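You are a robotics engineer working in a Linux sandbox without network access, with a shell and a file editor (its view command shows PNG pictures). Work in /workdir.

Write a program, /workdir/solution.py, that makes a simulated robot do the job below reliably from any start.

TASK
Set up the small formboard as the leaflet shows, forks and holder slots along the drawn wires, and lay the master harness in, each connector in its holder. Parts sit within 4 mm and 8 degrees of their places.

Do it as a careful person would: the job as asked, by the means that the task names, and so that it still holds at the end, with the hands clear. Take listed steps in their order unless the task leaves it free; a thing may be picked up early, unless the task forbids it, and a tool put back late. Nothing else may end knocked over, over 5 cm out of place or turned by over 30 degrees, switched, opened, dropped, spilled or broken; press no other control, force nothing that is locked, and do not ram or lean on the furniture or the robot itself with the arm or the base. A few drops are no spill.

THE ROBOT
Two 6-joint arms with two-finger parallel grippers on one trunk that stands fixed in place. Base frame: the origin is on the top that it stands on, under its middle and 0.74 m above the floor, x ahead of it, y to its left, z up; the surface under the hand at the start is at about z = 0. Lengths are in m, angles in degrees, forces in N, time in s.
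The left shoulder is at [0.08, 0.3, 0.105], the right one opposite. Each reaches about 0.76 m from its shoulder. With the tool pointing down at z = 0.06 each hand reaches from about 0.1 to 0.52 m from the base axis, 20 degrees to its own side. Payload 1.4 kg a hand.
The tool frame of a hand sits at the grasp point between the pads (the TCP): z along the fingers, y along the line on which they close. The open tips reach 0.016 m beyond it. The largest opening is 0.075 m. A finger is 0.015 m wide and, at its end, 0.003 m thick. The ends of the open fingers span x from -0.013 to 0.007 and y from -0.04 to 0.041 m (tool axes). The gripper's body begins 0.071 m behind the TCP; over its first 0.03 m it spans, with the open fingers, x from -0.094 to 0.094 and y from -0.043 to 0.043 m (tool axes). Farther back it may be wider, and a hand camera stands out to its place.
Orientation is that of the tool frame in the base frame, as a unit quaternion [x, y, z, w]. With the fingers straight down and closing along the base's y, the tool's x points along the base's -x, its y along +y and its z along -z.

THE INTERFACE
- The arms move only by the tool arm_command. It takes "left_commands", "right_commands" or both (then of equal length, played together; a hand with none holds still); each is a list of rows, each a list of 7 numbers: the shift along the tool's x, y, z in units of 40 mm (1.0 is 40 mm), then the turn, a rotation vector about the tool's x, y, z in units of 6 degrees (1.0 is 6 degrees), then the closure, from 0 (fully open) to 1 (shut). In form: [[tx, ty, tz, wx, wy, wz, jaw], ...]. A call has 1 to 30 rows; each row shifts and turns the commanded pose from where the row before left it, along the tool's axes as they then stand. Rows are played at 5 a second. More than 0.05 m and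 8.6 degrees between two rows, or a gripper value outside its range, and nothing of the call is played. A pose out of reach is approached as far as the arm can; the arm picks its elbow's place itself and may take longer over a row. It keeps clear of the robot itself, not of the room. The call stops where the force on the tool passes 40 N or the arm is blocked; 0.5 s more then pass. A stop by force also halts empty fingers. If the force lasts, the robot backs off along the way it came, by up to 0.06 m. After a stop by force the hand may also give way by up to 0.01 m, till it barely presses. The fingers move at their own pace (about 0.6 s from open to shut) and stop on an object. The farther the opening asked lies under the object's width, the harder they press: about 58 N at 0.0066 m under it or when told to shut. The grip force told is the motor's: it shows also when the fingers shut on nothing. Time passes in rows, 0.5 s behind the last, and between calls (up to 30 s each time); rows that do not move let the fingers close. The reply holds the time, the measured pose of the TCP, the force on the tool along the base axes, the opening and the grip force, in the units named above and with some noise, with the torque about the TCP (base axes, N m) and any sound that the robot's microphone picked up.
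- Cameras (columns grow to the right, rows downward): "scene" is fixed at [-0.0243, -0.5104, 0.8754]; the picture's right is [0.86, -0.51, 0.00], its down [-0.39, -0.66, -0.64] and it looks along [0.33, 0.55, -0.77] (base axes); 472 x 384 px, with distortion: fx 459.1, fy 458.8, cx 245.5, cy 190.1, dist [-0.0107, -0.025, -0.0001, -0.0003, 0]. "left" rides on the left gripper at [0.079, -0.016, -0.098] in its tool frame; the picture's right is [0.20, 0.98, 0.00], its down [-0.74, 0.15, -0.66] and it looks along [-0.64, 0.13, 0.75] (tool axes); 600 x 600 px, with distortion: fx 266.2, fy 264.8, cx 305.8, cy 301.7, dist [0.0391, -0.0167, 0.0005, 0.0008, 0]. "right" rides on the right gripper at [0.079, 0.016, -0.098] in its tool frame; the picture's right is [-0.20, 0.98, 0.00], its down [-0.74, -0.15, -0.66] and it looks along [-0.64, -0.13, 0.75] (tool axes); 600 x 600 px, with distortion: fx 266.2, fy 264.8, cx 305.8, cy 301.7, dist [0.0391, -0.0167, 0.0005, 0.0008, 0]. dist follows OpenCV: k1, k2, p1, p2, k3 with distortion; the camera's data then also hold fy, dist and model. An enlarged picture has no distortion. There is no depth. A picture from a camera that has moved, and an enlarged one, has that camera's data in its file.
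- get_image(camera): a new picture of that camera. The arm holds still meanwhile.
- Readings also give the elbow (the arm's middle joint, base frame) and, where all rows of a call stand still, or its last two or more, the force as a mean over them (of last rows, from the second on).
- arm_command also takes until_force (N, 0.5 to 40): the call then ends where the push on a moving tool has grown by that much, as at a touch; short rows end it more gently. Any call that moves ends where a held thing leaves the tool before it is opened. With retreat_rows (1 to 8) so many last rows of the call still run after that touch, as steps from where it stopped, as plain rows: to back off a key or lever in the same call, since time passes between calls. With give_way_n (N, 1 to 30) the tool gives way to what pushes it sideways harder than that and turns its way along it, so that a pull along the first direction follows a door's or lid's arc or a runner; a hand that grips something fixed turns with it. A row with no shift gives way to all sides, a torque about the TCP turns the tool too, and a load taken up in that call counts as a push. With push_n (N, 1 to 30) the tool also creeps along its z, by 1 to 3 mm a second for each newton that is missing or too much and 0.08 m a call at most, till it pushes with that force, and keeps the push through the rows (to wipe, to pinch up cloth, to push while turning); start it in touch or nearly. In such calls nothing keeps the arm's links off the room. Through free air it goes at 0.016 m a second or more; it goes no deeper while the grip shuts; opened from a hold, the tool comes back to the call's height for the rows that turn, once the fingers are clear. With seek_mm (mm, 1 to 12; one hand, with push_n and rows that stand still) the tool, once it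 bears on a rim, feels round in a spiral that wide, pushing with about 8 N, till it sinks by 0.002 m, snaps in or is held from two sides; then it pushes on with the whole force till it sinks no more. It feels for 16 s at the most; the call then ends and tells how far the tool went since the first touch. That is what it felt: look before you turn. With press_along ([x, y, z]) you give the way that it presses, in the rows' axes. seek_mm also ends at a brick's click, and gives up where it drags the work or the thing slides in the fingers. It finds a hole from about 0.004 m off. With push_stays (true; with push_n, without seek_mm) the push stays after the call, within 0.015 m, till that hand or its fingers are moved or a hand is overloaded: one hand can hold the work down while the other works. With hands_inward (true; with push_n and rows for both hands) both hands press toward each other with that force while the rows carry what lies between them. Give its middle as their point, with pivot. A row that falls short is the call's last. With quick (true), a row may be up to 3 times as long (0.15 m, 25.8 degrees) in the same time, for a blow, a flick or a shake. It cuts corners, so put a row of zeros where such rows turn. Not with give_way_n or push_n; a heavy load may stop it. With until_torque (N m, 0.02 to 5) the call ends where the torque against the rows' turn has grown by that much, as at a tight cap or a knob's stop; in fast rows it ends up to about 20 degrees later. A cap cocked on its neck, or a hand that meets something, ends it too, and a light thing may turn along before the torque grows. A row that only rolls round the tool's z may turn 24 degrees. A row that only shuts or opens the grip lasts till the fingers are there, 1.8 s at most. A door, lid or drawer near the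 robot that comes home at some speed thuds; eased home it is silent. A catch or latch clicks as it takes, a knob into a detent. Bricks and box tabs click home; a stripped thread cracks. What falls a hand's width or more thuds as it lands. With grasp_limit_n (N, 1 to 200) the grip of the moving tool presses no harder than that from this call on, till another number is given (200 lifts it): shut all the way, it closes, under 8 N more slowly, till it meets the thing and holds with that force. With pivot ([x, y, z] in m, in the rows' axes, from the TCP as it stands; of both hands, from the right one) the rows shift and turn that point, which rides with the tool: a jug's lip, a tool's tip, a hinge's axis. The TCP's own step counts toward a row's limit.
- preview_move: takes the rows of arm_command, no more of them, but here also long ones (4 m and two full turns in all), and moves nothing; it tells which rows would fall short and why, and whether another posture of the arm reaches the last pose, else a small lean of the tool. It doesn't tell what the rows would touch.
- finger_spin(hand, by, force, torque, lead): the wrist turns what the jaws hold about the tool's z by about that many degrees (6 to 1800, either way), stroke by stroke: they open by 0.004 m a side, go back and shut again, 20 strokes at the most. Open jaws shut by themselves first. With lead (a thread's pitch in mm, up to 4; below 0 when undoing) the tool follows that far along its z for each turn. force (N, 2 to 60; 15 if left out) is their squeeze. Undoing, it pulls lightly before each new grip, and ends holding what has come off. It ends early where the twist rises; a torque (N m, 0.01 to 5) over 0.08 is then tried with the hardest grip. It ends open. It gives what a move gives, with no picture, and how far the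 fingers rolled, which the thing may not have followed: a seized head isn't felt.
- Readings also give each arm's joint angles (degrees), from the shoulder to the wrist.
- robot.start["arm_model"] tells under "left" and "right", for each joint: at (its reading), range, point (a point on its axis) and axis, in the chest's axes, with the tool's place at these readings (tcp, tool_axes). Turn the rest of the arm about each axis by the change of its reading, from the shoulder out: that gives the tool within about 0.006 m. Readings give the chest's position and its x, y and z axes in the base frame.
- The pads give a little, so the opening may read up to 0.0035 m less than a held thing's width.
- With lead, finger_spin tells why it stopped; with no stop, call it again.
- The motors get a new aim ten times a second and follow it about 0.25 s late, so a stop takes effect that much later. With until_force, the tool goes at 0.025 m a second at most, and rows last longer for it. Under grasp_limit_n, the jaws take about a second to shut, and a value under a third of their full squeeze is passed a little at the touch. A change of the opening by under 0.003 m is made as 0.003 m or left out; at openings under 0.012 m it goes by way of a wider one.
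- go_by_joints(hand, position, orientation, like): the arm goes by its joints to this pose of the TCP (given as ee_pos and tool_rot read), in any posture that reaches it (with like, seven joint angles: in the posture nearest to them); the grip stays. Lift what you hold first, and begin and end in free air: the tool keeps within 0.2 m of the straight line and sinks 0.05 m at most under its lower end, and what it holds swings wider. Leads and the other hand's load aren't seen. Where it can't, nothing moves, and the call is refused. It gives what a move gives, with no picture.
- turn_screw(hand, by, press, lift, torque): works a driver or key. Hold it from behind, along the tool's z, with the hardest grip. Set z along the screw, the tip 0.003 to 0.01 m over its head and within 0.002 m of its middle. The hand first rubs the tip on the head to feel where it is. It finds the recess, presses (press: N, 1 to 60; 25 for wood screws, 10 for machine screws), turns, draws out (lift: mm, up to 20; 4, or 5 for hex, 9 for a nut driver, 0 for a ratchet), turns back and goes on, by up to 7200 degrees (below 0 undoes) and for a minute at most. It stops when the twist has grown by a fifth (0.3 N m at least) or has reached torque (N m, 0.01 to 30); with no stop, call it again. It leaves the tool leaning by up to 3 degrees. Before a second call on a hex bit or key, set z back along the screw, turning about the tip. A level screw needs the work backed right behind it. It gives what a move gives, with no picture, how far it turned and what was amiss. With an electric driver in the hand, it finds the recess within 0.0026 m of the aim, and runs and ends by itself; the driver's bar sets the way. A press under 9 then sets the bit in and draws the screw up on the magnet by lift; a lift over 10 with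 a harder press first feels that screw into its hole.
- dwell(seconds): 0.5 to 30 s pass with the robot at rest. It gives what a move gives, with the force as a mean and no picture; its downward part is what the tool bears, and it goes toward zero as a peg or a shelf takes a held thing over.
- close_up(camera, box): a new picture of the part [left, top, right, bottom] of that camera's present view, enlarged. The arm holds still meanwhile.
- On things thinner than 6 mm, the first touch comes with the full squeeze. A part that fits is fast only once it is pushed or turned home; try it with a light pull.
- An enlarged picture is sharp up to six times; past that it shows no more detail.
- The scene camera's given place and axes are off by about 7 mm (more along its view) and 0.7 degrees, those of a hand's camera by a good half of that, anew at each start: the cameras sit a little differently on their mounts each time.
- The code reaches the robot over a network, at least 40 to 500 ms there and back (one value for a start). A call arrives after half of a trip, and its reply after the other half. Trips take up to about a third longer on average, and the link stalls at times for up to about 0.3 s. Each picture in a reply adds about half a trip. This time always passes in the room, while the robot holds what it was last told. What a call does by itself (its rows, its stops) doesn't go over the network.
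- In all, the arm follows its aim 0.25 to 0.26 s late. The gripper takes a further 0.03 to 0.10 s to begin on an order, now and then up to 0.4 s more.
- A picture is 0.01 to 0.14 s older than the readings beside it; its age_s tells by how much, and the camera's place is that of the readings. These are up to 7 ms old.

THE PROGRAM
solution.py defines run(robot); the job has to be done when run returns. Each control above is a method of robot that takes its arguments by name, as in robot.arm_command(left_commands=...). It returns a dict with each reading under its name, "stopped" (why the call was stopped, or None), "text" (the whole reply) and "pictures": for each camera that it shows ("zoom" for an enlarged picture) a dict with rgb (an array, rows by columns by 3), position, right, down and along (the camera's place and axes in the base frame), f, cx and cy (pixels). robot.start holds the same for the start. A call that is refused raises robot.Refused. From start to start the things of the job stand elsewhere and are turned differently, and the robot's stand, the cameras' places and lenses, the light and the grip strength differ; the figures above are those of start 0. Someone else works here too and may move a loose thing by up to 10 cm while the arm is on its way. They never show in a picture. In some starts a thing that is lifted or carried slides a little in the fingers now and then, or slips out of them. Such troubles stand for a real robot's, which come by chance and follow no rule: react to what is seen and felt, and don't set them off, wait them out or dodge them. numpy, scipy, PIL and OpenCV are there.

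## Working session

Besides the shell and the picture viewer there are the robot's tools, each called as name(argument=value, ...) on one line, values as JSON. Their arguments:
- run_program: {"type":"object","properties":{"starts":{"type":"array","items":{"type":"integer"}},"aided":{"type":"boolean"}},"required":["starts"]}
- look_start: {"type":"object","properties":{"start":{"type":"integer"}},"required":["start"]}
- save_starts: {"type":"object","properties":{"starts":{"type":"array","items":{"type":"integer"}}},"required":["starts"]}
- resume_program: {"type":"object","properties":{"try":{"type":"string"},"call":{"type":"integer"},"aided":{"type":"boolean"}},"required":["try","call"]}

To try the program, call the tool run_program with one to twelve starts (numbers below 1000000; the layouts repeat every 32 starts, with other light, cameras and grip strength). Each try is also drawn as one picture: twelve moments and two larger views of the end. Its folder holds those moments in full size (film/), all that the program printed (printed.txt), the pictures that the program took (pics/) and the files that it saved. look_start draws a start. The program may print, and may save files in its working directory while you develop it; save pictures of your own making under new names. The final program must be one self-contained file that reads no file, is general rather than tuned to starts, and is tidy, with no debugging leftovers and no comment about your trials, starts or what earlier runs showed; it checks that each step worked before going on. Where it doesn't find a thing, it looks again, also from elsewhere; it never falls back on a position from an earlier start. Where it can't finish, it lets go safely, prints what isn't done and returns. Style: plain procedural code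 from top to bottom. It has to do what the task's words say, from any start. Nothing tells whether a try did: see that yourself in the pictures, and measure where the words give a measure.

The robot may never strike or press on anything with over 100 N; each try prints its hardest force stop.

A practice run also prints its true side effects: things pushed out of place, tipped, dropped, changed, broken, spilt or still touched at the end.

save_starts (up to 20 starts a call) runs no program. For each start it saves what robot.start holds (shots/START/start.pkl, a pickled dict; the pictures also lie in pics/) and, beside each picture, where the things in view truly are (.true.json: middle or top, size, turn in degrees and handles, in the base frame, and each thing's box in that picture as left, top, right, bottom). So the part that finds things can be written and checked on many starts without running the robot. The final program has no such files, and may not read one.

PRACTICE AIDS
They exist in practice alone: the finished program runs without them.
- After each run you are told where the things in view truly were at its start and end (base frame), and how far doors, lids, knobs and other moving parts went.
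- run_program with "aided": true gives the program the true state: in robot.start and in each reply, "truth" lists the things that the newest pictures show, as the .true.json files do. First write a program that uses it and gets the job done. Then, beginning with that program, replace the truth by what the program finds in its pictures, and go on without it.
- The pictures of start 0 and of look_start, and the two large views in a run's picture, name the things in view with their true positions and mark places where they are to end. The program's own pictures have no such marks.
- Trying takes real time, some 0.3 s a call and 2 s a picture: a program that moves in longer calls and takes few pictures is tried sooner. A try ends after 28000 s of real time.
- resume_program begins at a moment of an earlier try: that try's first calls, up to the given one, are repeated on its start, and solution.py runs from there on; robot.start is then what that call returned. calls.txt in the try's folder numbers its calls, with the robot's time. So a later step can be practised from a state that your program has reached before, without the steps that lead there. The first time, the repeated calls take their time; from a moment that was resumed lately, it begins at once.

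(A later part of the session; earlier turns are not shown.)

```bash
cd /workdir/dev; cat src/10_inspect.py src/11_plan.py
```

```text
# ---------------------------------------------------------------- looking at a part

SEATED, HARNESS_SEATED = 3.5 * MM, 6 * MM


def look_closely(job, arm, point, earlier, obstacles, size=0.09):
    """An enlarged picture of a point from a clear line of sight that differs from the earlier ones."""
    postures, ways = viewpoints(job, arm, point, (0.14, 0.36))
    ring = point + 0.012 * np.array([(1, 0, 0), (-1, 0, 0), (0, 1, 0), (0, -1, 0), (0, 0, 0.5)])
    hidden = sight_blocked((point + ways)[:, None], ring, obstacles).mean(1)
    costs = 6 * hidden + 8 * length(ways) + 3 * np.abs(unit(ways)[:, 2] - 0.85) + 0.35 * joint_travel(arm, postures)
    for picture in earlier:
        costs += 5 * np.maximum(0.8 - length(unit(ways) - unit(camera_of(picture)[:3, 3] - point)), 0)
    return None if go_to_best(job, arm, postures, costs) is None else take_picture(job, arm, point, size)


def part_view(job, picture, kind, point, others=()):
    """A picture made ready for fitting a part near a point, with a coarse chart of where its colour is."""
    signal, to_camera = colour_signal(picture, kind), inverse(camera_of(picture))
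    alike = outline(picture, to_camera @ job.board, mark_pieces(kind), 2)
    for thing in others:
        if thing.kind == kind:
            alike |= outline(picture, to_camera @ thing.pose, KINDS[kind].shape.body, 2)
    if kind == "white":
        alike |= depth_map(picture, leaflet_boxes(job)) < 9
    obstacles = screens(job, picture) + plate_boxes(job) + thing_boxes(others)
    fingers = finger_boxes(tool_of(picture.arm, picture.joints), picture.opening)
    view = edge_view(picture, signal, False, obstacles + fingers, alike, 0.02 if kind == "white" else 0.07)
    depth, dark = carry_point(to_camera, point)[2], (balanced(picture).max(2) < 40) & (signal < 0.5)
    hidden = alike | dark | gripper_mask(picture, 2 * MM, False) | (depth_map(picture, obstacles) < depth - 0.012)
    view.shrink = depth / picture.f / (1.2 * MM)
    view.chart = cv2.resize(np.where(hidden, 0, 2 * signal - 1).astype(np.float32), None,
                            fx=view.shrink, fy=view.shrink, interpolation=cv2.INTER_AREA)
    return view


def mark_pieces(kind):
    """The marks on the board that could be taken for a part of this kind."""
    if kind == "harness":
        return [tube_piece(*tube) * [1, 1, 0] for tube in TUBES]
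    alike = ("post", "yellow") if kind in ("post", "yellow") else (kind,)
    halves = {"fork": (9, 14), "post": (11, 11)}
    return [carry(shift(x * MM, y * MM) @ turn(Z, angle * DEG), loft((0, -u, u, -v, v)))
            for name, x, y, angle in PLACES if name in alike for u, v in [halves.get(name, (22, 20))]]


def chart_overlap(view, kind, poses, slack):
    """For each pose, the most colour that its silhouette covers when slid a little, and the pixel of its middle."""
    to_camera = inverse(view.camera) @ poses
    middles = project(view, carry_point(to_camera, KINDS[kind].middle))
    anchor = np.round((middles[0] + 0.5) * view.shrink - 0.5)
    pieces = [((project(view, carry(to_camera, piece)) + 0.5) * view.shrink - 0.5 - anchor + 32) * 8
              for piece in KINDS[kind].blob]
    patch = cv2.warpAffine(view.chart, np.column_stack([np.eye(2), 32 + slack - anchor]), (65 + 2 * slack,) * 2)
    scores, slides = [], []
    for index in range(len(poses)):
        mask = np.zeros((65, 65), np.float32)
        for piece in pieces:
            cv2.fillConvexPoly(mask, cv2.convexHull(piece[index].round().astype(np.int32)), 1, shift=3)
        _, score, _, slide = cv2.minMaxLoc(cv2.matchTemplate(patch, mask, cv2.TM_CCORR))
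        scores.append(score)
        slides.append(slide)
    return np.array(scores), middles + (np.array(slides) - slack) / view.shrink


def part_guesses(views, kind, point, count):
    """Poses of a part near a point whose silhouettes best cover its colour in all views."""
    turns, middle = KINDS[kind].turns, KINDS[kind].middle
    poses = shift(*point) @ turns @ shift(*-middle)
    normal, pull, scores, lines = np.tile(0.02 * np.eye(3), (len(poses), 1, 1)), 0.02 * point, 0, []
    for view in views:
        score, pixels = chart_overlap(view, kind, poses, 14)
        ways = unit(pixel_rays(view, pixels) @ view.camera[:3, :3].T)
        across = np.eye(3) - ways[:, :, None] * ways[:, None]
        normal, pull, scores = normal + across, pull + across @ view.camera[:3, 3], scores + score
        lines.append((across, view.camera[:3, 3]))
    middles = np.linalg.solve(normal, pull[..., None])[..., 0]
    for across, eye in lines:
        scores = scores - 12 * length(np.einsum("nij,nj->ni", across, middles - eye)) / MM
    poses = shift(*middles.T) @ turns @ shift(*-middle)
    upright = turns[:, 2, 2] > 0.99
    chosen = []
    for index in np.argsort(-scores - 0.06 * upright * scores.max()):
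        if len(chosen) < count and all(pose_gap(poses[index], poses[other])[1] > 24 * DEG for other in chosen):
            chosen.append(index)
    spins = {1: (0, 180), 2: (0,), 4: (0, 30, 60)}[KINDS[kind].symmetry]
    return [poses[index] @ turn(Z, spin * DEG) for index in chosen for spin in spins]


def fit_part(views, kind, guess, covariance, reaches):
    """Fit a part and rate the fit: by the edges that it explains and by the colour that it covers."""
    fit = fit_shape(views, KINDS[kind].shape, guess, covariance, reaches, noise=spread(0.7 * MM, 0.15 * DEG))
    fit.cover = sum(chart_overlap(sight.view, kind, sight.pose[None], 1)[0][0] for sight in fit.sights)
    fit.score = fit.cover + 2 * fit.count * fit.match
    return fit


def find_part(views, kind, point):
    """The best fit of a part near a point, however it may stand or lie."""
    guesses = part_guesses(views, kind, point, 3 if kind == "post" else 10)
    fits = [fit_part(views, kind, guess, spread(4 * MM, 15 * DEG), (20, 14, 9, 6)) for guess in guesses]
    fits = sorted(fits, key=lambda fit: -fit.score)[:4]
    guesses = [fit.pose for fit in fits] + [fits[0].pose @ turn(Z, spin * DEG) for spin in (90, 180, 270) if kind in HOLDERS]
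    fits = [fit_part(views, kind, guess, spread(4 * MM, 15 * DEG), (14, 9, 6, 4, 3, 2)) for guess in guesses]
    return max(fits, key=lambda fit: fit.score)


def middle_of(thing):
    return carry_point(thing.pose, KINDS[thing.kind].middle)


def holes(job):
    """The holes in which a part may wait: each as its plate and its pose on that plate."""
    return ([("block", shift(x * MM, y * MM)) for x, y in BLOCK_HOLES if job.block is not None]
            + [("board", shift(x * MM, y * MM)) for x, y in SPARE_HOLES])


def at_rest(job, kind, pose):
    """A measured pose, set right by what is known of resting: upright in a hole, or touching the table."""
    tilt = np.arccos(np.clip(pose[2, 2], -1, 1))
    for plate, hole in holes(job) + [("board", shift(x * MM, y * MM)) for _, x, y, _ in PLACES]:
        seat = getattr(job, plate) @ hole
        if tilt < 5 * DEG and length(seat[:3, 3] - pose[:3, 3]) < 4 * MM:
            return seat @ turn(Z, np.round(heading(inverse(seat) @ pose) / (90 * DEG)) * 90 * DEG)
    if tilt < 4 * DEG and pose[2, 3] < (PEG_LENGTH + 6) * MM:
        return laid_flat(pose, PEG_LENGTH * MM)
    lowest = carry(pose, np.vstack(KINDS[kind].shape.pieces))[:, 2].min()
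    return shift(z=-lowest) @ pose if lowest < 3 * MM else pose


def is_convincing(fit, kind):
    return fit.match > 0.5 and fit.cover > len(fit.sights) * {"fork": 170, "post": 110}.get(kind, 300)


def nearest_arms(job, point):
    return sorted(job.arms.values(), key=lambda arm: length(point - ARM_BASE[arm.side][:3, 3]))


def inspect(job, kind, point, arms=None):
    """Look at a point from several sides; return the part of this kind that is there, or None."""
    pictures, fit = [], None
    for arm in arms or nearest_arms(job, point):
        use_arm(job, arm)
        for _ in range(3):
            picture = look_closely(job, arm, point, pictures, plate_boxes(job) + thing_boxes(job.things))
            if picture is None:
                break
            pictures.append(picture)
            views = [part_view(job, picture, kind, point, job.things) for picture in pictures]
            if all((view.chart > 0).sum() < 40 for view in views):
                return None
            if len(views) > 1:
                fit = find_part(views, kind, point)
                if is_convincing(fit, kind) and fit.match > 0.6:
                    break
        if fit is not None:
            break
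    if fit is None or not is_convincing(fit, kind):
        return None
    thing = Record(kind=kind, pose=at_rest(job, kind, fit.pose), moves=0)
    if all(length(middle_of(thing) - middle_of(other)) > 0.011 for other in job.things if other.kind != "harness"):
        job.things.append(thing)
        return thing
    return None


def harness_view(job, picture, others):
    """A picture made ready for fitting the harness: its tubes are black, and its connectors have edges."""
    drawn = outline(picture, inverse(camera_of(picture)) @ job.board, mark_pieces("harness"), 1)
    obstacles = screens(job, picture) + plate_boxes(job) + thing_boxes(others)
    return edge_view(picture, colour_signal(picture, "harness"), gripper_mask(picture, 2 * MM, False), obstacles, drawn)


def farthest_off(kind, pose, seat):
    """How far any bit of a thing at this pose is from where it would be in its seat."""
    balls = KINDS[kind].balls[:, :3]
    return length(carry(pose, balls) - carry(seat, balls)).max()


def fit_harness(job, guess):
    shape = KINDS["harness"].shape
    views = [harness_view(job, picture, job.things) for picture in best_pictures(job, shape, guess)]
    fit = fit_shape(views, shape, guess, spread(4 * MM, 2 * DEG), (8, 6, 4, 3, 2), noise=spread(MM, 0.1 * DEG))
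    return Record(pose=fit.pose, match=fit.match if fit.count > 150 else 0.0)


def find_harness(job):
    """Find the harness in the wide pictures: on the table, in its place, or lying across something."""
    seat = job.board @ shift(z=HARNESS_ON_BOARD)
    fits = [fit_harness(job, guess) for guess in [harness_guess(job)] + [seat] * (not empty_places(job, PLACES))]
    fit = max(fits, key=lambda fit: fit.match)
    note(job, "harness", [round(float(f.match), 2) for f in fits], mmdeg(fit.pose), round(farthest_off("harness", fit.pose, seat) / MM, 1))  # DEV
    if fit.match > 0.3:
        rests = [(seat, HARNESS_SEATED), (laid_flat(fit.pose, HARNESS_ON_TABLE), SEATED)]
        pose = next((rest for rest, slack in rests if farthest_off("harness", fit.pose, rest) < slack), fit.pose)
        job.things.append(Record(kind="harness", pose=pose, moves=0))


def missing_kinds(job):
    """The kinds of all things that haven't been found, once for each."""
    missing = [place[0] for place in PLACES] + ["harness"]
    for thing in job.things + [arm.load for arm in job.arms.values() if arm.load is not None]:
        missing.remove(thing.kind)
    return missing


def find_missing(job):
    """Inspect the spots at which the wide pictures show the colour of something that is missing."""
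    if "harness" in missing_kinds(job):
        find_harness(job)
    for group in (HOLDERS + ["fork"], ["post"]):
        kinds = [kind for kind in group if kind in missing_kinds(job)]
        spots = colour_spots(job, kinds) if kinds else {}
        for _ in range(4):
            missing = missing_kinds(job)
            batch = [(kind, spots[kind].pop(0).point) for kind in kinds for _ in range(missing.count(kind)) if spots[kind]]
            for kind, point in sorted(batch, key=lambda spot: np.arctan2(spot[1][1], spot[1][0] + 0.2)):
                if all(length(point - middle_of(thing)) > 0.015 for thing in job.things):
                    inspect(job, kind, point)


# ---------------------------------------------------------------- planning a move

LIFTS = np.array([0, 10, 22, 38, 55, 72]) * MM
LEAST_CLEARANCE = 1.2 * MM
EXTRA_MOVE, POOR_HOLD, UNKNOWN_WAY_ON = 2.5, 8.0, 12.0


def straight_way_up(tools):
    """The poses through which the tool should leave a grasp: straight up, and then backward too."""
    ways = np.repeat(tools[..., None, :, :], len(LIFTS), -3)
    ways[..., 2, 3] += LIFTS
    ways[..., :2, 3] -= 0.7 * np.maximum(LIFTS - 0.038, 0)[:, None] * ways[..., :2, 2]
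    return ways


def way_up(arm, tool):
    """The way up from a grasp, bent where it would leave the arm's reach."""
    return tool_of(arm, within_reach(joints_for(arm, straight_way_up(tool))))


def stance_clearance(arm, tools, widths, gap, obstacles):
    """How clear the arm stays at each grasp and on its way there, and the room left in its joints."""
    ways = straight_way_up(tools)
    joints = joints_for(arm, ways)
    room, joints = joint_room(joints), within_reach(joints)
    starts_straight = length(tool_of(arm, joints[:, 2])[:, :3, 3] - ways[:, 2, :3, 3]) < 3 * MM
    clearance = np.where((room[:, 0] > LEAST_ROOM) & starts_straight, 0.03, -1.0)
    for step, opened in [(0, 1), (0, 0), (1, 0)] + [(step, 1) for step in range(1, len(LIFTS))]:
        alive = np.flatnonzero(clearance > -2 * MM)
        for part in np.array_split(alive, len(alive) // 400 + 1) if len(alive) else []:
            clearance[part] = np.minimum(clearance[part], arm_clearance(
                arm, joints[part, step], obstacles, widths[part] + 2 * gap * opened))
    return clearance, room.min(1)


def guard_costs(arm, tools, widths):
    """What it costs that the robot may stop short of each grasp to keep clear of itself."""
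    costs = np.zeros(len(tools))
    near = np.flatnonzero(tools[:, 0, 3] < 0.3)
    for part in np.array_split(near, len(near) // 400 + 1) if len(near) else []:
        joints = joints_for(arm, straight_way_up(tools[part]))
        clearance = np.min([guard_clearance(arm, joints[:, step], widths[part] + 2 * LEAST_GAP) for step in (0, 3)], 0)
        costs[part] = 6 * np.maximum(1 - clearance / (6 * MM), 0) ** 2
    return costs


def stance_costs(arm, poses, holds, obstacles):
    """What it costs to stand at each of a thing's poses with each hold; infinite where that can't be."""
    tools = (poses[:, None] @ holds.poses).reshape(-1, 4, 4)
    widths, costs = np.tile(holds.widths, len(poses)), np.full(len(tools), np.inf)
    likely = (tools[:, 2, 2] < -0.3) & (np.abs(tools[:, 2, 1]) < 0.85)
    likely[likely] = joint_room(joints_for(arm, tools[likely])) > LEAST_ROOM
    if likely.any():
        clearance, room = stance_clearance(arm, tools[likely], widths[likely], LEAST_GAP, obstacles)
        costs[likely] = (2.5 * np.maximum(1 - clearance / 0.008, 0) ** 2 + 3 * np.maximum(1 - room / (8 * DEG), 0) ** 2
                         + 2 * np.abs(tools[likely, 2, 1]) + np.where(clearance < LEAST_CLEARANCE, np.inf, 0))
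    free = np.isfinite(costs)
    if free.any():
        costs[free] += guard_costs(arm, tools[free], widths[free])
        for setback in arm.setbacks:
            distance, angle = pose_gap(setback, tools[free])
            costs[free] += 5 * np.exp(-(distance / 0.02) ** 2 - (angle / (25 * DEG)) ** 2)
    return costs.reshape(len(poses), len(holds.poses))


def some_of(holds, chosen):
    return Record(poses=holds.poses[chosen], widths=holds.widths[chosen], costs=holds.costs[chosen])


def holds_at(arm, pose, holds, obstacles):
    """Those of the holds that an arm can take on a thing at this pose, with that cost added."""
    costs = holds.costs + stance_costs(arm, pose[None], holds, obstacles)[0]
    return some_of(Record(poses=holds.poses, widths=holds.widths, costs=costs), np.isfinite(costs))


def varied(holds, count):
    """A few of the holds: cheap ones that differ from each other."""
    costs, chosen = holds.costs.copy(), []
    while len(chosen) < min(count, len(costs)):
        chosen.append(costs.argmin())
        distance, angle = pose_gap(holds.poses[chosen[-1]], holds.poses)
        costs += 3 * np.exp(-(distance / 0.007) ** 2 - (angle / (16 * DEG)) ** 2)
        costs[chosen[-1]] = np.inf
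    return some_of(holds, np.array(chosen, int))


def hole_stops(plate, hole, count, cost=0.0):
    """The ways in which a thing can sit in a hole. A stop is a pose on a plate, or on the table."""
    return [Record(plate=plate, pose=hole @ turn(Z, 2 * np.pi * index / count), cost=cost) for index in range(count)]


def place_stops(place):
    kind, x, y, angle = place
    pose = shift(x * MM, y * MM, HARNESS_ON_BOARD * (kind == "harness")) @ turn(Z, angle * DEG)
    return hole_stops("board", pose, KINDS[kind].symmetry)


def stop_poses(job, stops):
    return np.array([stop.pose if stop.plate is None else getattr(job, stop.plate) @ stop.pose for stop in stops])


def sits_at(job, thing, place):
    return place[0] == thing.kind and any(np.allclose(thing.pose, pose, atol=MM) for pose in stop_poses(job, place_stops(place)))


def empty_places(job, places):
    return [place for place in places if not any(sits_at(job, thing, place) for thing in job.things)]


def loose_things(job):
    return [thing for thing in job.things if not any(sits_at(job, thing, place) for place in PLACES + [HARNESS_PLACE])]


def has_room(kind, poses, obstacles, margin):
    """Whether a thing at each pose would keep this far from the obstacles."""
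    balls = KINDS[kind].balls
    return box_clearance(carry(poses, balls[:, :3]), balls[:, 3], obstacles) > margin


def on_table(job, kind, poses):
    inland = cv2.erode(job.table, np.ones((15, 15), np.uint8), borderValue=0).astype(np.float32)
    return map_values(inland, poses, KINDS[kind].balls[::6, :3] / MM).min(1) > 0.5


def floor_obstacles(job, thing):
    bases = [obstacle for arm in job.arms.values() for obstacle in base_boxes(arm)]
    return ROBOT_BOXES + bases + leaflet_boxes(job) + plate_boxes(job) + thing_boxes(others_than(job, thing))


def waiting_stops(job, thing):
    """Where a thing can wait to be grasped anew: a part in a free hole, the harness on the table."""
    if thing.kind == "harness":
        x, y, angle = grid(np.arange(0.2, 0.46, 0.06), np.arange(-0.4, 0.7, 0.05), np.arange(0, 360, 20) * DEG)
        poses = shift(x, y, HARNESS_ON_TABLE) @ turn(Z, angle)
        poses = poses[on_table(job, "harness", poses) & has_room("harness", poses, floor_obstacles(job, thing), 0.02)]
        return [Record(plate=None, pose=pose, cost=2 * length(pose[:3, 3] - thing.pose[:3, 3])) for pose in poses]
    stops = [stop for plate, hole in holes(job) for stop in hole_stops(plate, hole, 4, 1.0 * (plate == "board"))]
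    poses = stop_poses(job, stops)
    free = has_room(thing.kind, poses, thing_boxes(others_than(job, thing)), 0.012)
    return [stop for stop, pose, fits in zip(stops, poses, free) if fits and length(pose[:3, 3] - thing.pose[:3, 3]) > 0.01]


def lying_stops(job, thing, spins):
    """Free spots on the table where a part could lie, best with its peg pointing away from an arm."""
    corners, stops = np.vstack(KINDS[thing.kind].shape.pieces), []
    runway = np.array([(x, y, 0.0) for x in (0.02, -0.02, -0.06, -0.1, -0.14) for y in (-0.015, 0.015)])
    bearing, reach = grid(np.arange(-100, 101, 8) * DEG, np.arange(0.2, 0.56, 0.04))
    for arm, swing in itertools.product(job.arms.values(), np.arange(-120, 121, 30) * DEG):
        spots = shift(*ARM_BASE[arm.side][:2, 3]) @ turn(Z, bearing) @ shift(reach) @ turn(Z, swing)
        clearance = box_clearance(carry(spots, runway), np.full(len(runway), 0.012), floor_obstacles(job, thing))
        costs = 100 * (0.03 - clearance) + 2 * length(spots[:, :3, 3] - thing.pose[:3, 3]) + 2 * abs(swing)
        costs[(clearance < 0.005) | ~on_table(job, thing.kind, spots)] = np.inf
        for _ in range(min(6, np.isfinite(costs).sum())):
            index = costs.argmin()
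            for pose in spots[index] @ turn(Y, -90 * DEG) @ turn(Z, spins) @ shift(*-KINDS[thing.kind].middle):
                stops.append(Record(plate=None, pose=shift(z=-carry(pose, corners)[:, 2].min()) @ pose, cost=costs[index]))
            costs[length(spots[:, :3, 3] - spots[index, :3, 3]) < 0.07] = np.inf
    return [stop for stop in stops if np.isfinite(stop.cost)]


def cheapest_move(job, thing, options, stops, onward=0.0):
    """The cheapest of the options (an arm and its holds) that takes a thing to one of the stops, or None."""
    best = None
    for arm, holds in options if stops else []:
        costs = holds.costs + stance_costs(arm, stop_poses(job, stops), holds, obstacles_for(job, arm, thing))
        costs = costs + np.reshape(onward + np.array([stop.cost for stop in stops]), (-1, 1))
        if costs.size and costs.min() < (np.inf if best is None else best.cost):
            stop, hold = np.unravel_index(costs.argmin(), costs.shape)
            best = Record(thing=thing, arm=arm, grasp=holds.poses[hold], width=holds.widths[hold], stop=stops[stop],
                          cost=costs.min())
    return best


def pick_options(job, thing):
    """For each arm, the holds that it can take on a thing; where all are poor and it can turn, those askew too."""
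    def options_among(grasps):
        return [(arm, holds_at(arm, thing.pose, grasps, obstacles_for(job, arm, thing))) for arm in job.arms.values()]

    kind, stands_free = KINDS[thing.kind], thing.pose[2, 2] > 0.99 and thing.pose[2, 3] < (PEG_LENGTH + 3) * MM
    options = options_among(kind.grasps)
    if least_cost(options) > POOR_HOLD and stands_free and kind.askew is not None:
        options += options_among(kind.askew)
    return options


def least_cost(options):
    return min(holds.costs.min(initial=np.inf) for _, holds in options)


def move_by_waiting_stop(job, thing, options, places):
    """The best move to a stop from which the thing can go on to the first of the places."""
    stops = waiting_stops(job, thing)
    onward = np.full(len(stops), UNKNOWN_WAY_ON)
    for arm in job.arms.values() if stops and places else []:
        obstacles = obstacles_for(job, arm, thing)
        for goal in stop_poses(job, place_stops(places[0])[:1 if thing.kind == "post" else 2]):
            holds = varied(holds_at(arm, goal, KINDS[thing.kind].grasps, obstacles), 10)
            costs = holds.costs + stance_costs(arm, stop_poses(job, stops), holds, obstacles)
            onward = np.minimum(onward, costs.min(1, initial=np.inf))
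    options = [(arm, varied(holds, 30)) for arm, holds in options]
    return cheapest_move(job, thing, options, stops, onward + EXTRA_MOVE * (1 + thing.moves))


def move_by_lying_stop(job, thing, options):
    """The best move that lays a part down, if possible where it can be grasped so as to stand it up."""
    options = [(arm, varied(holds, 12)) for arm, holds in options]
    spins = {round(np.arctan2(pose[0, 1], pose[1, 1]) / DEG) % 180 for _, holds in options for pose in holds.poses}
    stops = lying_stops(job, thing, np.array([spin + flip for spin in spins for flip in (0, 180)]) * DEG)
    grasps, onward = KINDS[thing.kind].grasps, np.full(len(stops), UNKNOWN_WAY_ON)
    steep = some_of(grasps, np.abs(grasps.poses[:, 2, 2] + np.cos(40 * DEG)) < 0.01)
    for arm in job.arms.values():
        obstacles = obstacles_for(job, arm, thing)
        for index, stop in enumerate(stops):
            holds = varied(some_of(steep, np.abs((stop.pose @ steep.poses)[:, 2, 1]) < 0.1), 10)
            onward[index] = holds_at(arm, stop.pose, holds, obstacles).costs.min(initial=onward[index])
    return cheapest_move(job, thing, options, stops, onward + UNKNOWN_WAY_ON + EXTRA_MOVE * (1 + thing.moves))


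def plan_move(job, thing, options, places):
    """The next move for a thing: straight to one of the places if that is good enough, else to a stop."""
    if not np.isfinite(least_cost(options)):
        return None
    loose = thing_boxes([other for other in loose_things(job) if other is not thing])
    places = [place for place in places
              if place[0] == thing.kind and has_room(thing.kind, stop_poses(job, place_stops(place)), loose, MM).all()]
    moves = [cheapest_move(job, thing, options, [stop for place in places for stop in place_stops(place)])]
    if moves[0] is None or moves[0].cost > least_cost(options) + 1.5 + EXTRA_MOVE * (1 + thing.moves):
        moves.append(move_by_waiting_stop(job, thing, options, places))
    if not any(moves) and thing.kind != "harness":
        moves.append(move_by_lying_stop(job, thing, options))
    return min(filter(None, moves), key=lambda move: move.cost, default=None)


def next_move(job, places):
    """The next move toward filling the places: first what has strayed onto the board, last what is in the way."""
    loose = loose_things(job)
    wanted = [thing for thing in loose if thing.kind in [place[0] for place in places]]
    waiting = [getattr(job, plate) @ hole for plate, hole in holes(job)]
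    strays = [thing for thing in loose if on_plate(middle_of(thing)[None], job.board, BOARD_HALF)[0]
              and min(length(hole[:3, 3] - thing.pose[:3, 3]) for hole in waiting) > 4 * MM]
    neighbours = [thing for thing in loose if thing.moves == 0
                  and any(0 < length(middle_of(thing) - middle_of(other)) < 0.11 for other in wanted + strays)]
    for things in (strays, [thing for thing in wanted if thing.moves], wanted, neighbours):
        for thing, options in sorted([(thing, pick_options(job, thing)) for thing in things], key=lambda pair: least_cost(pair[1])):
            move = plan_move(job, thing, options, places)
            if move is not None:
                return move
    return None
```

```bash
cd /workdir/dev; cat src/12_handle.py src/19_main.py; cat tails/t2.py tails/askew.py; cat e19.py
```

```text
# ---------------------------------------------------------------- measuring at the work

def in_axes_of(pose, covariance):
    """A covariance that is given along the outer axes, in the axes of this pose."""
    turned = np.kron(np.eye(2), pose[:3, :3])
    return turned.T @ covariance @ turned


def fit_from_here(job, arm, thing, guesses, covariance, reaches=(20, 14, 9, 6, 4, 3, 2)):
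    """Take a picture of a thing and fit it from each guess, the likeliest first; return the best fit."""
    others, middle = others_than(job, thing), carry_point(guesses[0], KINDS[thing.kind].middle)
    if thing.kind == "harness":
        picture = take_picture(job, arm)
        view = harness_view(job, picture, others)
        fits = [fit_shape([view], KINDS["harness"].shape, guess, in_axes_of(guess, covariance), reaches[1:]) for guess in guesses]
        scores = [fit.count for fit in fits]
    else:
        picture = take_picture(job, arm, middle - 0.006 * guesses[0][:3, 2], 0.09)
        view = part_view(job, picture, thing.kind, middle, others)
        fits = [fit_part([view], thing.kind, guess, in_axes_of(guess, covariance), reaches) for guess in guesses]
        scores = [fit.score for fit in fits]
    scores[0] += 0.08 * abs(scores[0])
    fit = fits[np.argmax(scores)]
    keep(job, "fit", picture=picture, thing=thing, pose=fit.pose, guesses=guesses, covariance=covariance)  # DEV
    note(job, "    fit", " ".join(f"{f.match:.2f}" for f in fits[:6]), "|", round(fit.match, 2), round(fit.count), round(getattr(fit, "cover", 0)), mmdeg(inverse(guesses[0]) @ fit.pose))  # DEV
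    return fit


def is_good(fit):
    return fit.match > 0.35 and fit.count > 30


def skew_of(thing):
    """The turn about its axis that would bring a held part's faces flat to the pads; zero where they about are."""
    skew = (np.arctan2(thing.in_hand[1, 1], thing.in_hand[1, 0]) + 45 * DEG) % (90 * DEG) - 45 * DEG
    return skew if KINDS[thing.kind].askew is not None and abs(skew) > 4 * DEG else 0.0


def measure_load(job, arm):
    """Find how a thing lies in the fingers; where the picture doesn't tell, that stays as it was."""
    thing, tool = arm.load, tool_of(arm)
    known, eye = tool @ thing.in_hand, (tool @ mount_of(arm))[:3, 3]
    sight = unit(known[:3, 3] - eye)
    slides = [(0, 0, 0), (0, 7, 0), (6, 3, 0), (-6, 3, 0), (0, 3, 12), (0, 3, -12)]
    spins = (0, skew_of(thing) / 2, skew_of(thing)) if skew_of(thing) else (0,)
    if thing.kind == "post" and abs(sight @ known[:3, 2]) < 0.9:
        spins = (0, -30 * DEG, 30 * DEG)
    guesses = [tool @ shift(x * MM, 0, z * MM) @ turn(Y, angle * DEG) @ thing.in_hand @ turn(Z, spin)
               for x, z, angle in slides for spin in spins]
    turning = np.array([4, 4, 4] if thing.kind == "harness" else [0.25, 6, 0.25]) * DEG
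    covariance = in_axes_of(inverse(tool), spread([3 * MM, 1.2 * MM, 3 * MM], turning))
    covariance[3:, 3:] += (len(spins) > 1) * (20 * DEG) ** 2 * np.outer(known[:3, 2], known[:3, 2])
    fit = fit_from_here(job, arm, thing, guesses, covariance)
    if not is_good(fit):
        note(job, "    in hand: UNSEEN")  # DEV
        return
    known = tool_of(arm) @ thing.in_hand
    moved = carry_point(fit.pose, KINDS[thing.kind].middle) - carry_point(known, KINDS[thing.kind].middle)
    has_slid = (length(np.cross(moved, sight)) > 2.5 * MM or length(moved) > 5 * MM
                or length(np.cross(fit.pose[:3, 2], known[:3, 2])) > 5 * DEG)
    doubtful_depth = 0.0 if has_slid or thing.kind == "harness" else 0.5 * (moved @ sight)
    note(job, "    in hand: across", round(length(np.cross(moved, sight)) / MM, 1), "along", round(moved @ sight / MM, 1), "slid" * bool(has_slid))  # DEV
    thing.in_hand = inverse(tool_of(arm)) @ shift(*-doubtful_depth * sight) @ fit.pose


def measure_seat(job, arm, stop):
    """Where a stop is, as this arm sees its plate from here; None if the plate isn't there. The block may get moved."""
    if stop.plate is None:
        return stop.pose
    picture, pose = take_picture(job, arm), getattr(job, stop.plate)
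    view = plate_view(picture, screens(job, picture) + thing_boxes(job.things))
    fit = fit_shape([view], BOARD if stop.plate == "board" else BLOCK, pose, spread(2 * MM, 0.5 * DEG), (8, 6, 4, 3, 2, 2))
    keep(job, "plate", picture=picture, plate=stop.plate, pose=fit.pose)  # DEV
    note(job, "    plate", round(fit.match, 2), round(fit.count), mmdeg(inverse(pose @ stop.pose) @ fit.pose @ stop.pose))  # DEV
    off = inverse(pose @ stop.pose) @ fit.pose @ stop.pose
    if stop.plate == "block" and (fit.match < 0.68 or length(off[:2, 3]) > 4 * MM or abs(heading(off)) > 0.7 * DEG):
        note(job, "    block SHIFTED")  # DEV
        job.is_stale = True
    return fit.pose @ stop.pose if fit.match > (0.8 if job.is_stale else 0.5) and fit.count > 40 else None


# ---------------------------------------------------------------- taking a thing up

GAPS = np.array([8 * MM, 5.5 * MM, LEAST_GAP])
STILL = [np.zeros(6)]


def lose(job, thing, pose):
    """Give up what is known of a thing, but for the pose near which to look for it."""
    note(job, "  LOST", thing.kind, np.round(pose[:3, 3], 3))  # DEV
    thing.pose, job.things = pose, others_than(job, thing)
    job.lost.append(thing)


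def widest_gap(job, arm, thing, tool, width):
    """The widest gap beside a thing with which the fingers keep clear at a grasp, and how clear."""
    obstacles, gaps = obstacles_for(job, arm, thing), GAPS[-1:] if width < THIN else GAPS
    clearance = np.array([stance_clearance(arm, tool[None], np.array([width]), gap, obstacles)[0][0] for gap in gaps])
    guarded = guard_clearance(arm, joints_for(arm, np.array([tool] * len(gaps))), width + 2 * gaps)
    best = np.argmax(np.minimum(clearance, gaps / 2) + np.minimum(guarded - 4 * MM, 0))
    return gaps[best], clearance[best]


def is_holding(job, arm):
    """Whether the load is still between the fingers; one that has left them is given up as lost."""
    if arm.load is not None and job.reply[arm.side + "_width"] < max(0.45 * arm.opening, 1.5 * MM):
        lose(job, arm.load, tool_of(arm) @ arm.load.in_hand)
        arm.load = None
    return arm.load is not None


def rise(job, arm, way):
    """Lift the hand along its way up from wherever on it it is: gently at first."""
    ahead = [pose for pose in way if pose[2, 3] > tool_of(arm)[2, 3] + 2 * MM]
    for poses, speed in ((ahead[:-3], 0.18), (ahead[-3:], 0.4)):
        if poses:
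            follow(job, arm, poses, speed)


def look_again(job, arm, thing):
    """Fit a thing that is at rest, as this arm sees it from here."""
    return fit_from_here(job, arm, thing, [thing.pose], spread([3 * MM, 3 * MM, 0.8 * MM], np.array([1.5, 1.5, 4]) * DEG))


def has_gone(job, arm, thing):
    """Whether a thing is seen not to be where it was; the fingers may hide too much of it to tell."""
    fit = look_again(job, arm, thing)
    note(job, "  above", fit.in_sight, round(fit.match, 2), round(pose_gap(fit.pose, thing.pose)[0] / MM, 1))  # DEV
    return pose_gap(fit.pose, thing.pose)[0] > 5 * MM if is_good(fit) else fit.in_sight > 90


def close_in(job, arm, thing, way, width):
    """Go down around a thing, making sure that it is still there, and shut the fingers; return whether they have it."""
    if follow(job, arm, way[-2:1:-1], 0.3) or settle(job, arm, way[2]) > 4 * MM:
        note(job, "  blocked above", state(job, arm, way[2]))  # DEV
        return False
    if has_gone(job, arm, thing) or follow(job, arm, way[:1], 0.15) or settle(job, arm, way[0]) > 4 * MM:
        note(job, "  blocked", state(job, arm, way[0]))  # DEV
        return False
    note(job, "  down", state(job, arm, way[0]))  # DEV
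    opening, arm.load = arm.opening, thing
    measured = set_opening(job, arm, width)
    note(job, "  shut", state(job, arm, way[0]))  # DEV
    if (0.5 * width if skew_of(thing) else width - 4.5 * MM) < measured < width + 3 * MM:
        arm.opening = min(width, measured + 1.5 * MM)
        return True
    arm.load = None
    set_opening(job, arm, opening)
    return False


def take_up(job, move):
    """Look at a thing from above, grasp it and lift it; return whether it is in the hand."""
    arm, thing = move.arm, move.thing
    way = way_up(arm, thing.pose @ move.grasp)
    above = joints_for(arm, way[-1])
    is_roomy = arm_clearance(arm, above[None], obstacles_for(job, arm), FULL_OPENING)[0] > TRAVEL_MARGIN
    if not use_arm(job, arm):
        return False
    arm.opening = FULL_OPENING if is_roomy else move.width + 2 * LEAST_GAP
    if not travel(job, arm, above):
        return False
    fit = look_again(job, arm, thing)
    if not is_good(fit):
        lose(job, thing, thing.pose)
        return False
    thing.pose, thing.in_hand, way = fit.pose, inverse(move.grasp), way_up(arm, fit.pose @ move.grasp)
    gap, clearance = widest_gap(job, arm, thing, way[0], move.width)
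    note(job, "  gap", gap, round(clearance * 1000, 1))  # DEV
    if clearance < 0:
        return False
    set_opening(job, arm, move.width + 2 * gap)
    if close_in(job, arm, thing, way, move.width):
        job.things = others_than(job, thing)
    else:
        lose(job, thing, thing.pose)
    rise(job, arm, way)
    note(job, "  lifted", state(job, arm, way[-1]))  # DEV
    return is_holding(job, arm)


# ---------------------------------------------------------------- putting a thing down

def press_down(job, arm, goal, aside=np.zeros(3), **options):
    """Press the load down lightly, with a small step aside; return whether the tool has come down to its goal."""
    turned = tool_of(arm)[:3, :3]
    play(job, arm, [np.append(aside @ turned, np.zeros(3))] + STILL * 5, push_n=9.0, press_along=(-turned[2]).tolist(), **options)
    note(job, "  pressed", (aside * 1000).round(1), options, state(job, arm, goal))  # DEV
    return tool_of(arm)[2, 3] - goal[2, 3] < 7 * MM


def press_home(job, arm, goal):
    """Press the load into its seat. Where it sticks on the rim, yield to the rim's push, and at last feel for the hole."""
    aside = np.zeros(3)
    for _ in range(3):
        if press_down(job, arm, goal, aside):
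            return True
        aside = np.clip(np.multiply(job.reply[arm.side + "_force"], [1, 1, 0]) / 4, -2, 2) * MM
    return press_down(job, arm, goal, seek_mm=3.0)


def let_go(job, arm):
    """Take the weight of the arm off the load, open the fingers and lift the hand away."""
    way = way_up(arm, tool_of(arm))
    gap, _ = widest_gap(job, arm, arm.load, way[0], arm.opening)
    bearing = np.clip(job.reply[arm.side + "_force"][2] / 3, 0, 5) * MM
    play(job, arm, [np.append(way[0][2, :3] * bearing, np.zeros(3))] + STILL)
    note(job, "  eased", state(job, arm, way[0]))  # DEV
    arm.load = None
    set_opening(job, arm, max(arm.opening, job.reply[arm.side + "_width"]) + 2 * gap)
    note(job, "  opened", gap, state(job, arm, way[0]))  # DEV
    rise(job, arm, way)


def is_seated(job, arm, thing, stop):
    """Look whether a thing sits all the way down at a stop, and the right way round."""
    seat = measure_seat(job, arm, stop)
    if seat is None:
        return False
    guesses = [shift(z=height * MM) @ seat for height in range(0, 15, 2)]
    guesses += [seat @ turn(Z, spin * DEG) for spin in range(90, 360 // KINDS[thing.kind].symmetry, 90)]
    fit = fit_from_here(job, arm, thing, guesses, spread([0.5 * MM, 0.5 * MM, MM], DEG), (9, 6, 4, 3, 2))
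    note(job, "    seated within", is_good(fit) and round(farthest_off(thing.kind, fit.pose, seat) / MM, 1))  # DEV
    return is_good(fit) and farthest_off(thing.kind, fit.pose, seat) < SEATED


def lower_into(job, arm, stop):
    """From above a stop, measure the load and its seat and bring the two together; return whether it went in."""
    thing = arm.load
    entry = 0.0 if stop.plate is None else 27 * MM if thing.kind == "harness" else PEG_LENGTH * MM
    way = way_up(arm, stop_poses(job, [stop])[0] @ inverse(thing.in_hand))
    waypoints = [pose for pose in way[::-1] if way[0][2, 3] + entry + 16 * MM < pose[2, 3] < tool_of(arm)[2, 3] - 5 * MM]
    if follow(job, arm, waypoints + [shift(z=entry + 14 * MM) @ way[0]]) or not is_holding(job, arm):
        return False
    seat = measure_seat(job, arm, stop)
    if seat is None:
        return False
    measure_load(job, arm)
    goal = seat @ inverse(thing.in_hand)
    if widest_gap(job, arm, thing, goal, arm.opening)[1] < -MM or follow(job, arm, [shift(z=entry + 4 * MM) @ goal], 0.2):
        return False
    settle(job, arm, shift(z=entry + 4 * MM) @ goal, 0.5 * MM)
    note(job, "  entry", state(job, arm, shift(z=entry + 4 * MM) @ goal))  # DEV
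    follow(job, arm, [shift(z=-1.5 * MM) @ goal], 0.05, until_force=10.0)
    note(job, "  lowered", state(job, arm, goal))  # DEV
    if not is_holding(job, arm) or stop.plate is None:
        return is_holding(job, arm)
    return press_home(job, arm, goal)


def put_down(job, arm, stop):
    """Take the load to a stop, leave it there and look at it; return whether it was left there."""
    thing, seat = arm.load, stop_poses(job, [stop])[0]
    arrived = travel(job, arm, joints_for(arm, way_up(arm, seat @ inverse(thing.in_hand))[-1]))
    if not is_holding(job, arm) or not arrived:
        return False
    for _ in range(2):
        if lower_into(job, arm, stop):
            let_go(job, arm)
            thing.pose, thing.moves = seat, thing.moves + 1
            if stop.plate is not None and thing.kind != "harness" and is_seated(job, arm, thing, stop):
                job.things.append(thing)
            else:
                lose(job, thing, seat)
            return True
        if not is_holding(job, arm):
            break
    rise(job, arm, way_up(arm, seat @ inverse(thing.in_hand)))
    return False


def lay_down(job, arm, tool):
    """Lower the load toward a pose of the tool till it touches, and let go of it."""
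    thing, way = arm.load, way_up(arm, tool)
    arrived = travel(job, arm, joints_for(arm, way[-1]))
    if is_holding(job, arm) and arrived:
        follow(job, arm, [*way[-2:0:-1], shift(z=-MM) @ tool], 0.12, until_force=8.0)
    if is_holding(job, arm) and arrived:
        pose = tool_of(arm) @ thing.in_hand
        let_go(job, arm)
        lose(job, thing, pose)


def put_back(job, arm):
    """Leave the load where it was taken from or, failing that, on a free spot of the table."""
    thing = arm.load
    lay_down(job, arm, thing.pose @ inverse(thing.in_hand))
    for _ in range(3):
        if not is_holding(job, arm):
            return
        options = present_hold(arm)
        move = (move_by_waiting_stop(job, thing, options, []) if thing.kind == "harness"
                else move_by_lying_stop(job, thing, options))
        if move is not None:
            arm.setbacks.append(stop_poses(job, [move.stop])[0] @ move.grasp)
            lay_down(job, arm, arm.setbacks[-1])


def present_hold(arm):
    return [(arm, grasp_table([(inverse(arm.load.in_hand), arm.opening, 0.0)]))]


def make_move(job, move, places):
    """Take a thing up and bring it on, choosing its stop anew by how it has come to lie in the fingers.

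    Each pose of the tool at which something fails is kept as a setback, which later plans avoid.
    """
    arm, thing = move.arm, move.thing
    note(job, describe(job, move))  # DEV
    if not take_up(job, move):
        note(job, "  SETBACK not taken")  # DEV
        arm.setbacks.append(thing.pose @ move.grasp)
        return
    for _ in range(4):
        measure_load(job, arm)
        onward = plan_move(job, thing, present_hold(arm), places)
        note(job, " ", onward and describe(job, onward))  # DEV
        if onward is None:
            break
        if put_down(job, arm, onward.stop) or not is_holding(job, arm):
            return
        note(job, "  SETBACK not put")  # DEV
        arm.setbacks.append(stop_poses(job, [onward.stop])[0] @ onward.grasp)
    note(job, "  SETBACK put back")  # DEV
    arm.setbacks.append(thing.pose @ move.grasp)
    put_back(job, arm)


# ---------------------------------------------------------------- the job

JOB = [None]  # DEV


def new_job(robot):
    return Record(robot=robot, reply=robot.start, arms={side: new_arm(robot.start, side) for side in SIDES},
                  random=np.random.default_rng(0), board=None, block=None, leaflet=None, table=None,
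                  things=[], lost=[], sightings=[], pictures=[], is_stale=False)


def find_fixtures(job):
    if job.block is None:
        find_block(job)
    if job.leaflet is None:
        find_leaflet(job)


def look_around(job):
    """Calibrate the arms and find everything on the table; return whether the board was found."""
    if not all(calibrate_arm(job, arm) for arm in job.arms.values()):
        return False
    find_leaflet(job)
    for side in SIDES[::-1]:
        survey(job, job.arms[side])
    find_fixtures(job)
    calibrate_on_block(job)
    find_table(job)
    find_missing(job)
    search(job)
    return True


def search(job, around=None):
    """Take new pictures of the table, or of its part around a point, for as long as something is missing."""
    for _ in range(1 if around is not None else 2):
        if missing_kinds(job):
            note(job, "SEARCH", missing_kinds(job), around)  # DEV
            job.pictures = []
            for arm in job.arms.values() if around is None else nearest_arms(job, around):
                survey(job, arm, around)
            if around is None:
                find_fixtures(job)
            find_missing(job)


def look_afresh(job):
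    """Forget the block and all that isn't in its place, and find them anew."""
    for thing in loose_things(job):
        job.things = others_than(job, thing)
    job.block, job.is_stale = None, False
    search(job)


def find_lost(job):
    """Look for what has been lost from sight: where it was last, then around there, then everywhere."""
    while job.lost:
        thing, known = job.lost.pop(), len(job.things)
        if thing.kind == "harness" or inspect(job, thing.kind, middle_of(thing)) is None:
            search(job, middle_of(thing))
            search(job)
        for found in job.things[known:]:
            found.moves = thing.moves


def next_places(job):
    """The empty places of the first step that isn't done."""
    return next(filter(None, (empty_places(job, places) for places in STEPS + [[HARNESS_PLACE]])), [])


def work(job):
    """Make one move after another. Where there is none, look afresh a few times before giving up."""
    dead_ends = 0
    for _ in range(70):
        places = next_places(job)
        if not places or dead_ends > 3 or any(arm.load is not None for arm in job.arms.values()):
            return
        move = next_move(job, places)
        if move is None:
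            note(job, "STUCK")  # DEV
            dead_ends += 1
        else:
            make_move(job, move, places)
            find_lost(job)
        if move is None or job.is_stale:
            look_afresh(job)


def clear_hands(job):
    """Lower what a hand still holds till it touches down, let go of it, and park both arms."""
    for arm in job.arms.values():
        if is_holding(job, arm):
            play(job, arm, [np.append(-0.01 * tool_of(arm)[2, :3], np.zeros(3))] * 30, until_force=10.0)
            let_go(job, arm)
    for arm in job.arms.values():
        park(job, arm)


def run(robot):
    job = new_job(robot)
    JOB[0] = job  # DEV
    try:
        if look_around(job):
            say(job, "missing", missing_kinds(job), time.process_time())  # DEV
            save_job(job, "job.pkl")  # DEV
            work(job)
        else:
            print("The board wasn't found.")
    except robot.Refused as refusal:
        print("The robot refused a call:", refusal)
    clear_hands(job)
    undone = [place[0] for place in empty_places(job, PLACES + [HARNESS_PLACE])]
    print("Not in place: " + ", ".join(undone) if undone else "The formboard is set up and the harness is laid in.")
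_run=run
def run(robot):
    try: _run(Recorder(robot))
    except Exception: traceback.print_exc(file=sys.stdout)
    job=JOB[0]; log=open('log.txt').read() if os.path.exists('log.txt') else ''
    say(job,'end cpu',round(time.process_time()),{k:log.count(k) for k in ('LOST','SETBACK','SEARCH','STUCK','UNSEEN','slid','seek_mm','SHIFTED')})
_po=pick_options
def pick_options(job,thing):
    kind=KINDS[thing.kind]
    if kind.askew is not None and thing.pose[2,2]>0.99 and thing.pose[2,3]<0.017 and thing.moves==0:
        A=kind.askew; sk=np.abs((np.arctan2(A.poses[:,1,1],A.poses[:,0,1])+45*DEG)%(90*DEG)-45*DEG)
        big=int(thing.pose[1,3]*100)%2
        o=[(arm,holds_at(arm,thing.pose,some_of(A,(sk>22*DEG)==big),obstacles_for(job,arm,thing))) for arm in job.arms.values()]
        if least_cost(o)<10: return o
    return _po(job,thing)
_ml=measure_load
def measure_load(job,arm):
    a=skew_of(arm.load); _ml(job,arm); note(job,'    skew',round(a/DEG),'->',round(skew_of(arm.load)/DEG))
_run=run
def run(robot):
    try: _run(Recorder(robot))
    except Exception: traceback.print_exc(file=sys.stdout)
    job=JOB[0]; log=open('log.txt').read() if os.path.exists('log.txt') else ''
    say(job,'end cpu',round(time.process_time()),{k:log.count(k) for k in ('LOST','SETBACK','SEARCH','STUCK','UNSEEN','slid','seek_mm','SHIFTED')})
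import sys
exec(open('/workdir/dev/dbg.py').read())
for run in sys.argv[1:]:
    rows=[]
    for f in sorted(glob.glob(f'/workdir/runs/{run}/k/*_fit.pkl')):
        k=pickle.load(open(f,'rb')); kind=k.thing.kind
        if len(k.guesses)!=6 or kind in ('post','harness'): continue
        job=k.job; tool=tool_of(k.picture.arm,k.picture.joints)
        view=part_view(job,k.picture,kind,carry_point(k.pose,KINDS[kind].middle),others_than(job,k.thing))
        cov=in_axes_of(inverse(tool),spread([3*MM,1.2*MM,3*MM],np.array([2,6,2])*DEG))
        a=fit_part([view],kind,k.pose,in_axes_of(k.pose,k.covariance),(3,2))
        b=fit_part([view],kind,k.pose,in_axes_of(k.pose,cov),(9,6,4,3,2))
        H=inverse(tool)@b.pose; ax=H[:3,np.argmax(np.abs(H[1,:3]))]; ax=ax*np.sign(ax[1])
        tip=(carry_point(b.pose,[0,0,-0.0143])-carry_point(k.pose,[0,0,-0.0143]))/MM
        rows.append((k.picture.arm.side[0],int(os.path.basename(f)[:4]),kind[:3],round(k.picture.opening/MM),a.match,b.match,ax[2]/DEG,-ax[0]/DEG,length(tip[:2])))
    print(run)
    for side in 'lr':
        r=[x for x in rows if x[0]==side]
        print('  ',side,' '.join(f'{x[2]}{x[3]}:{x[4]*100:.0f}>{x[5]*100:.0f}({x[6]:.1f},{x[7]:.1f};{x[8]:.1f})' for x in r[1::2]))
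```

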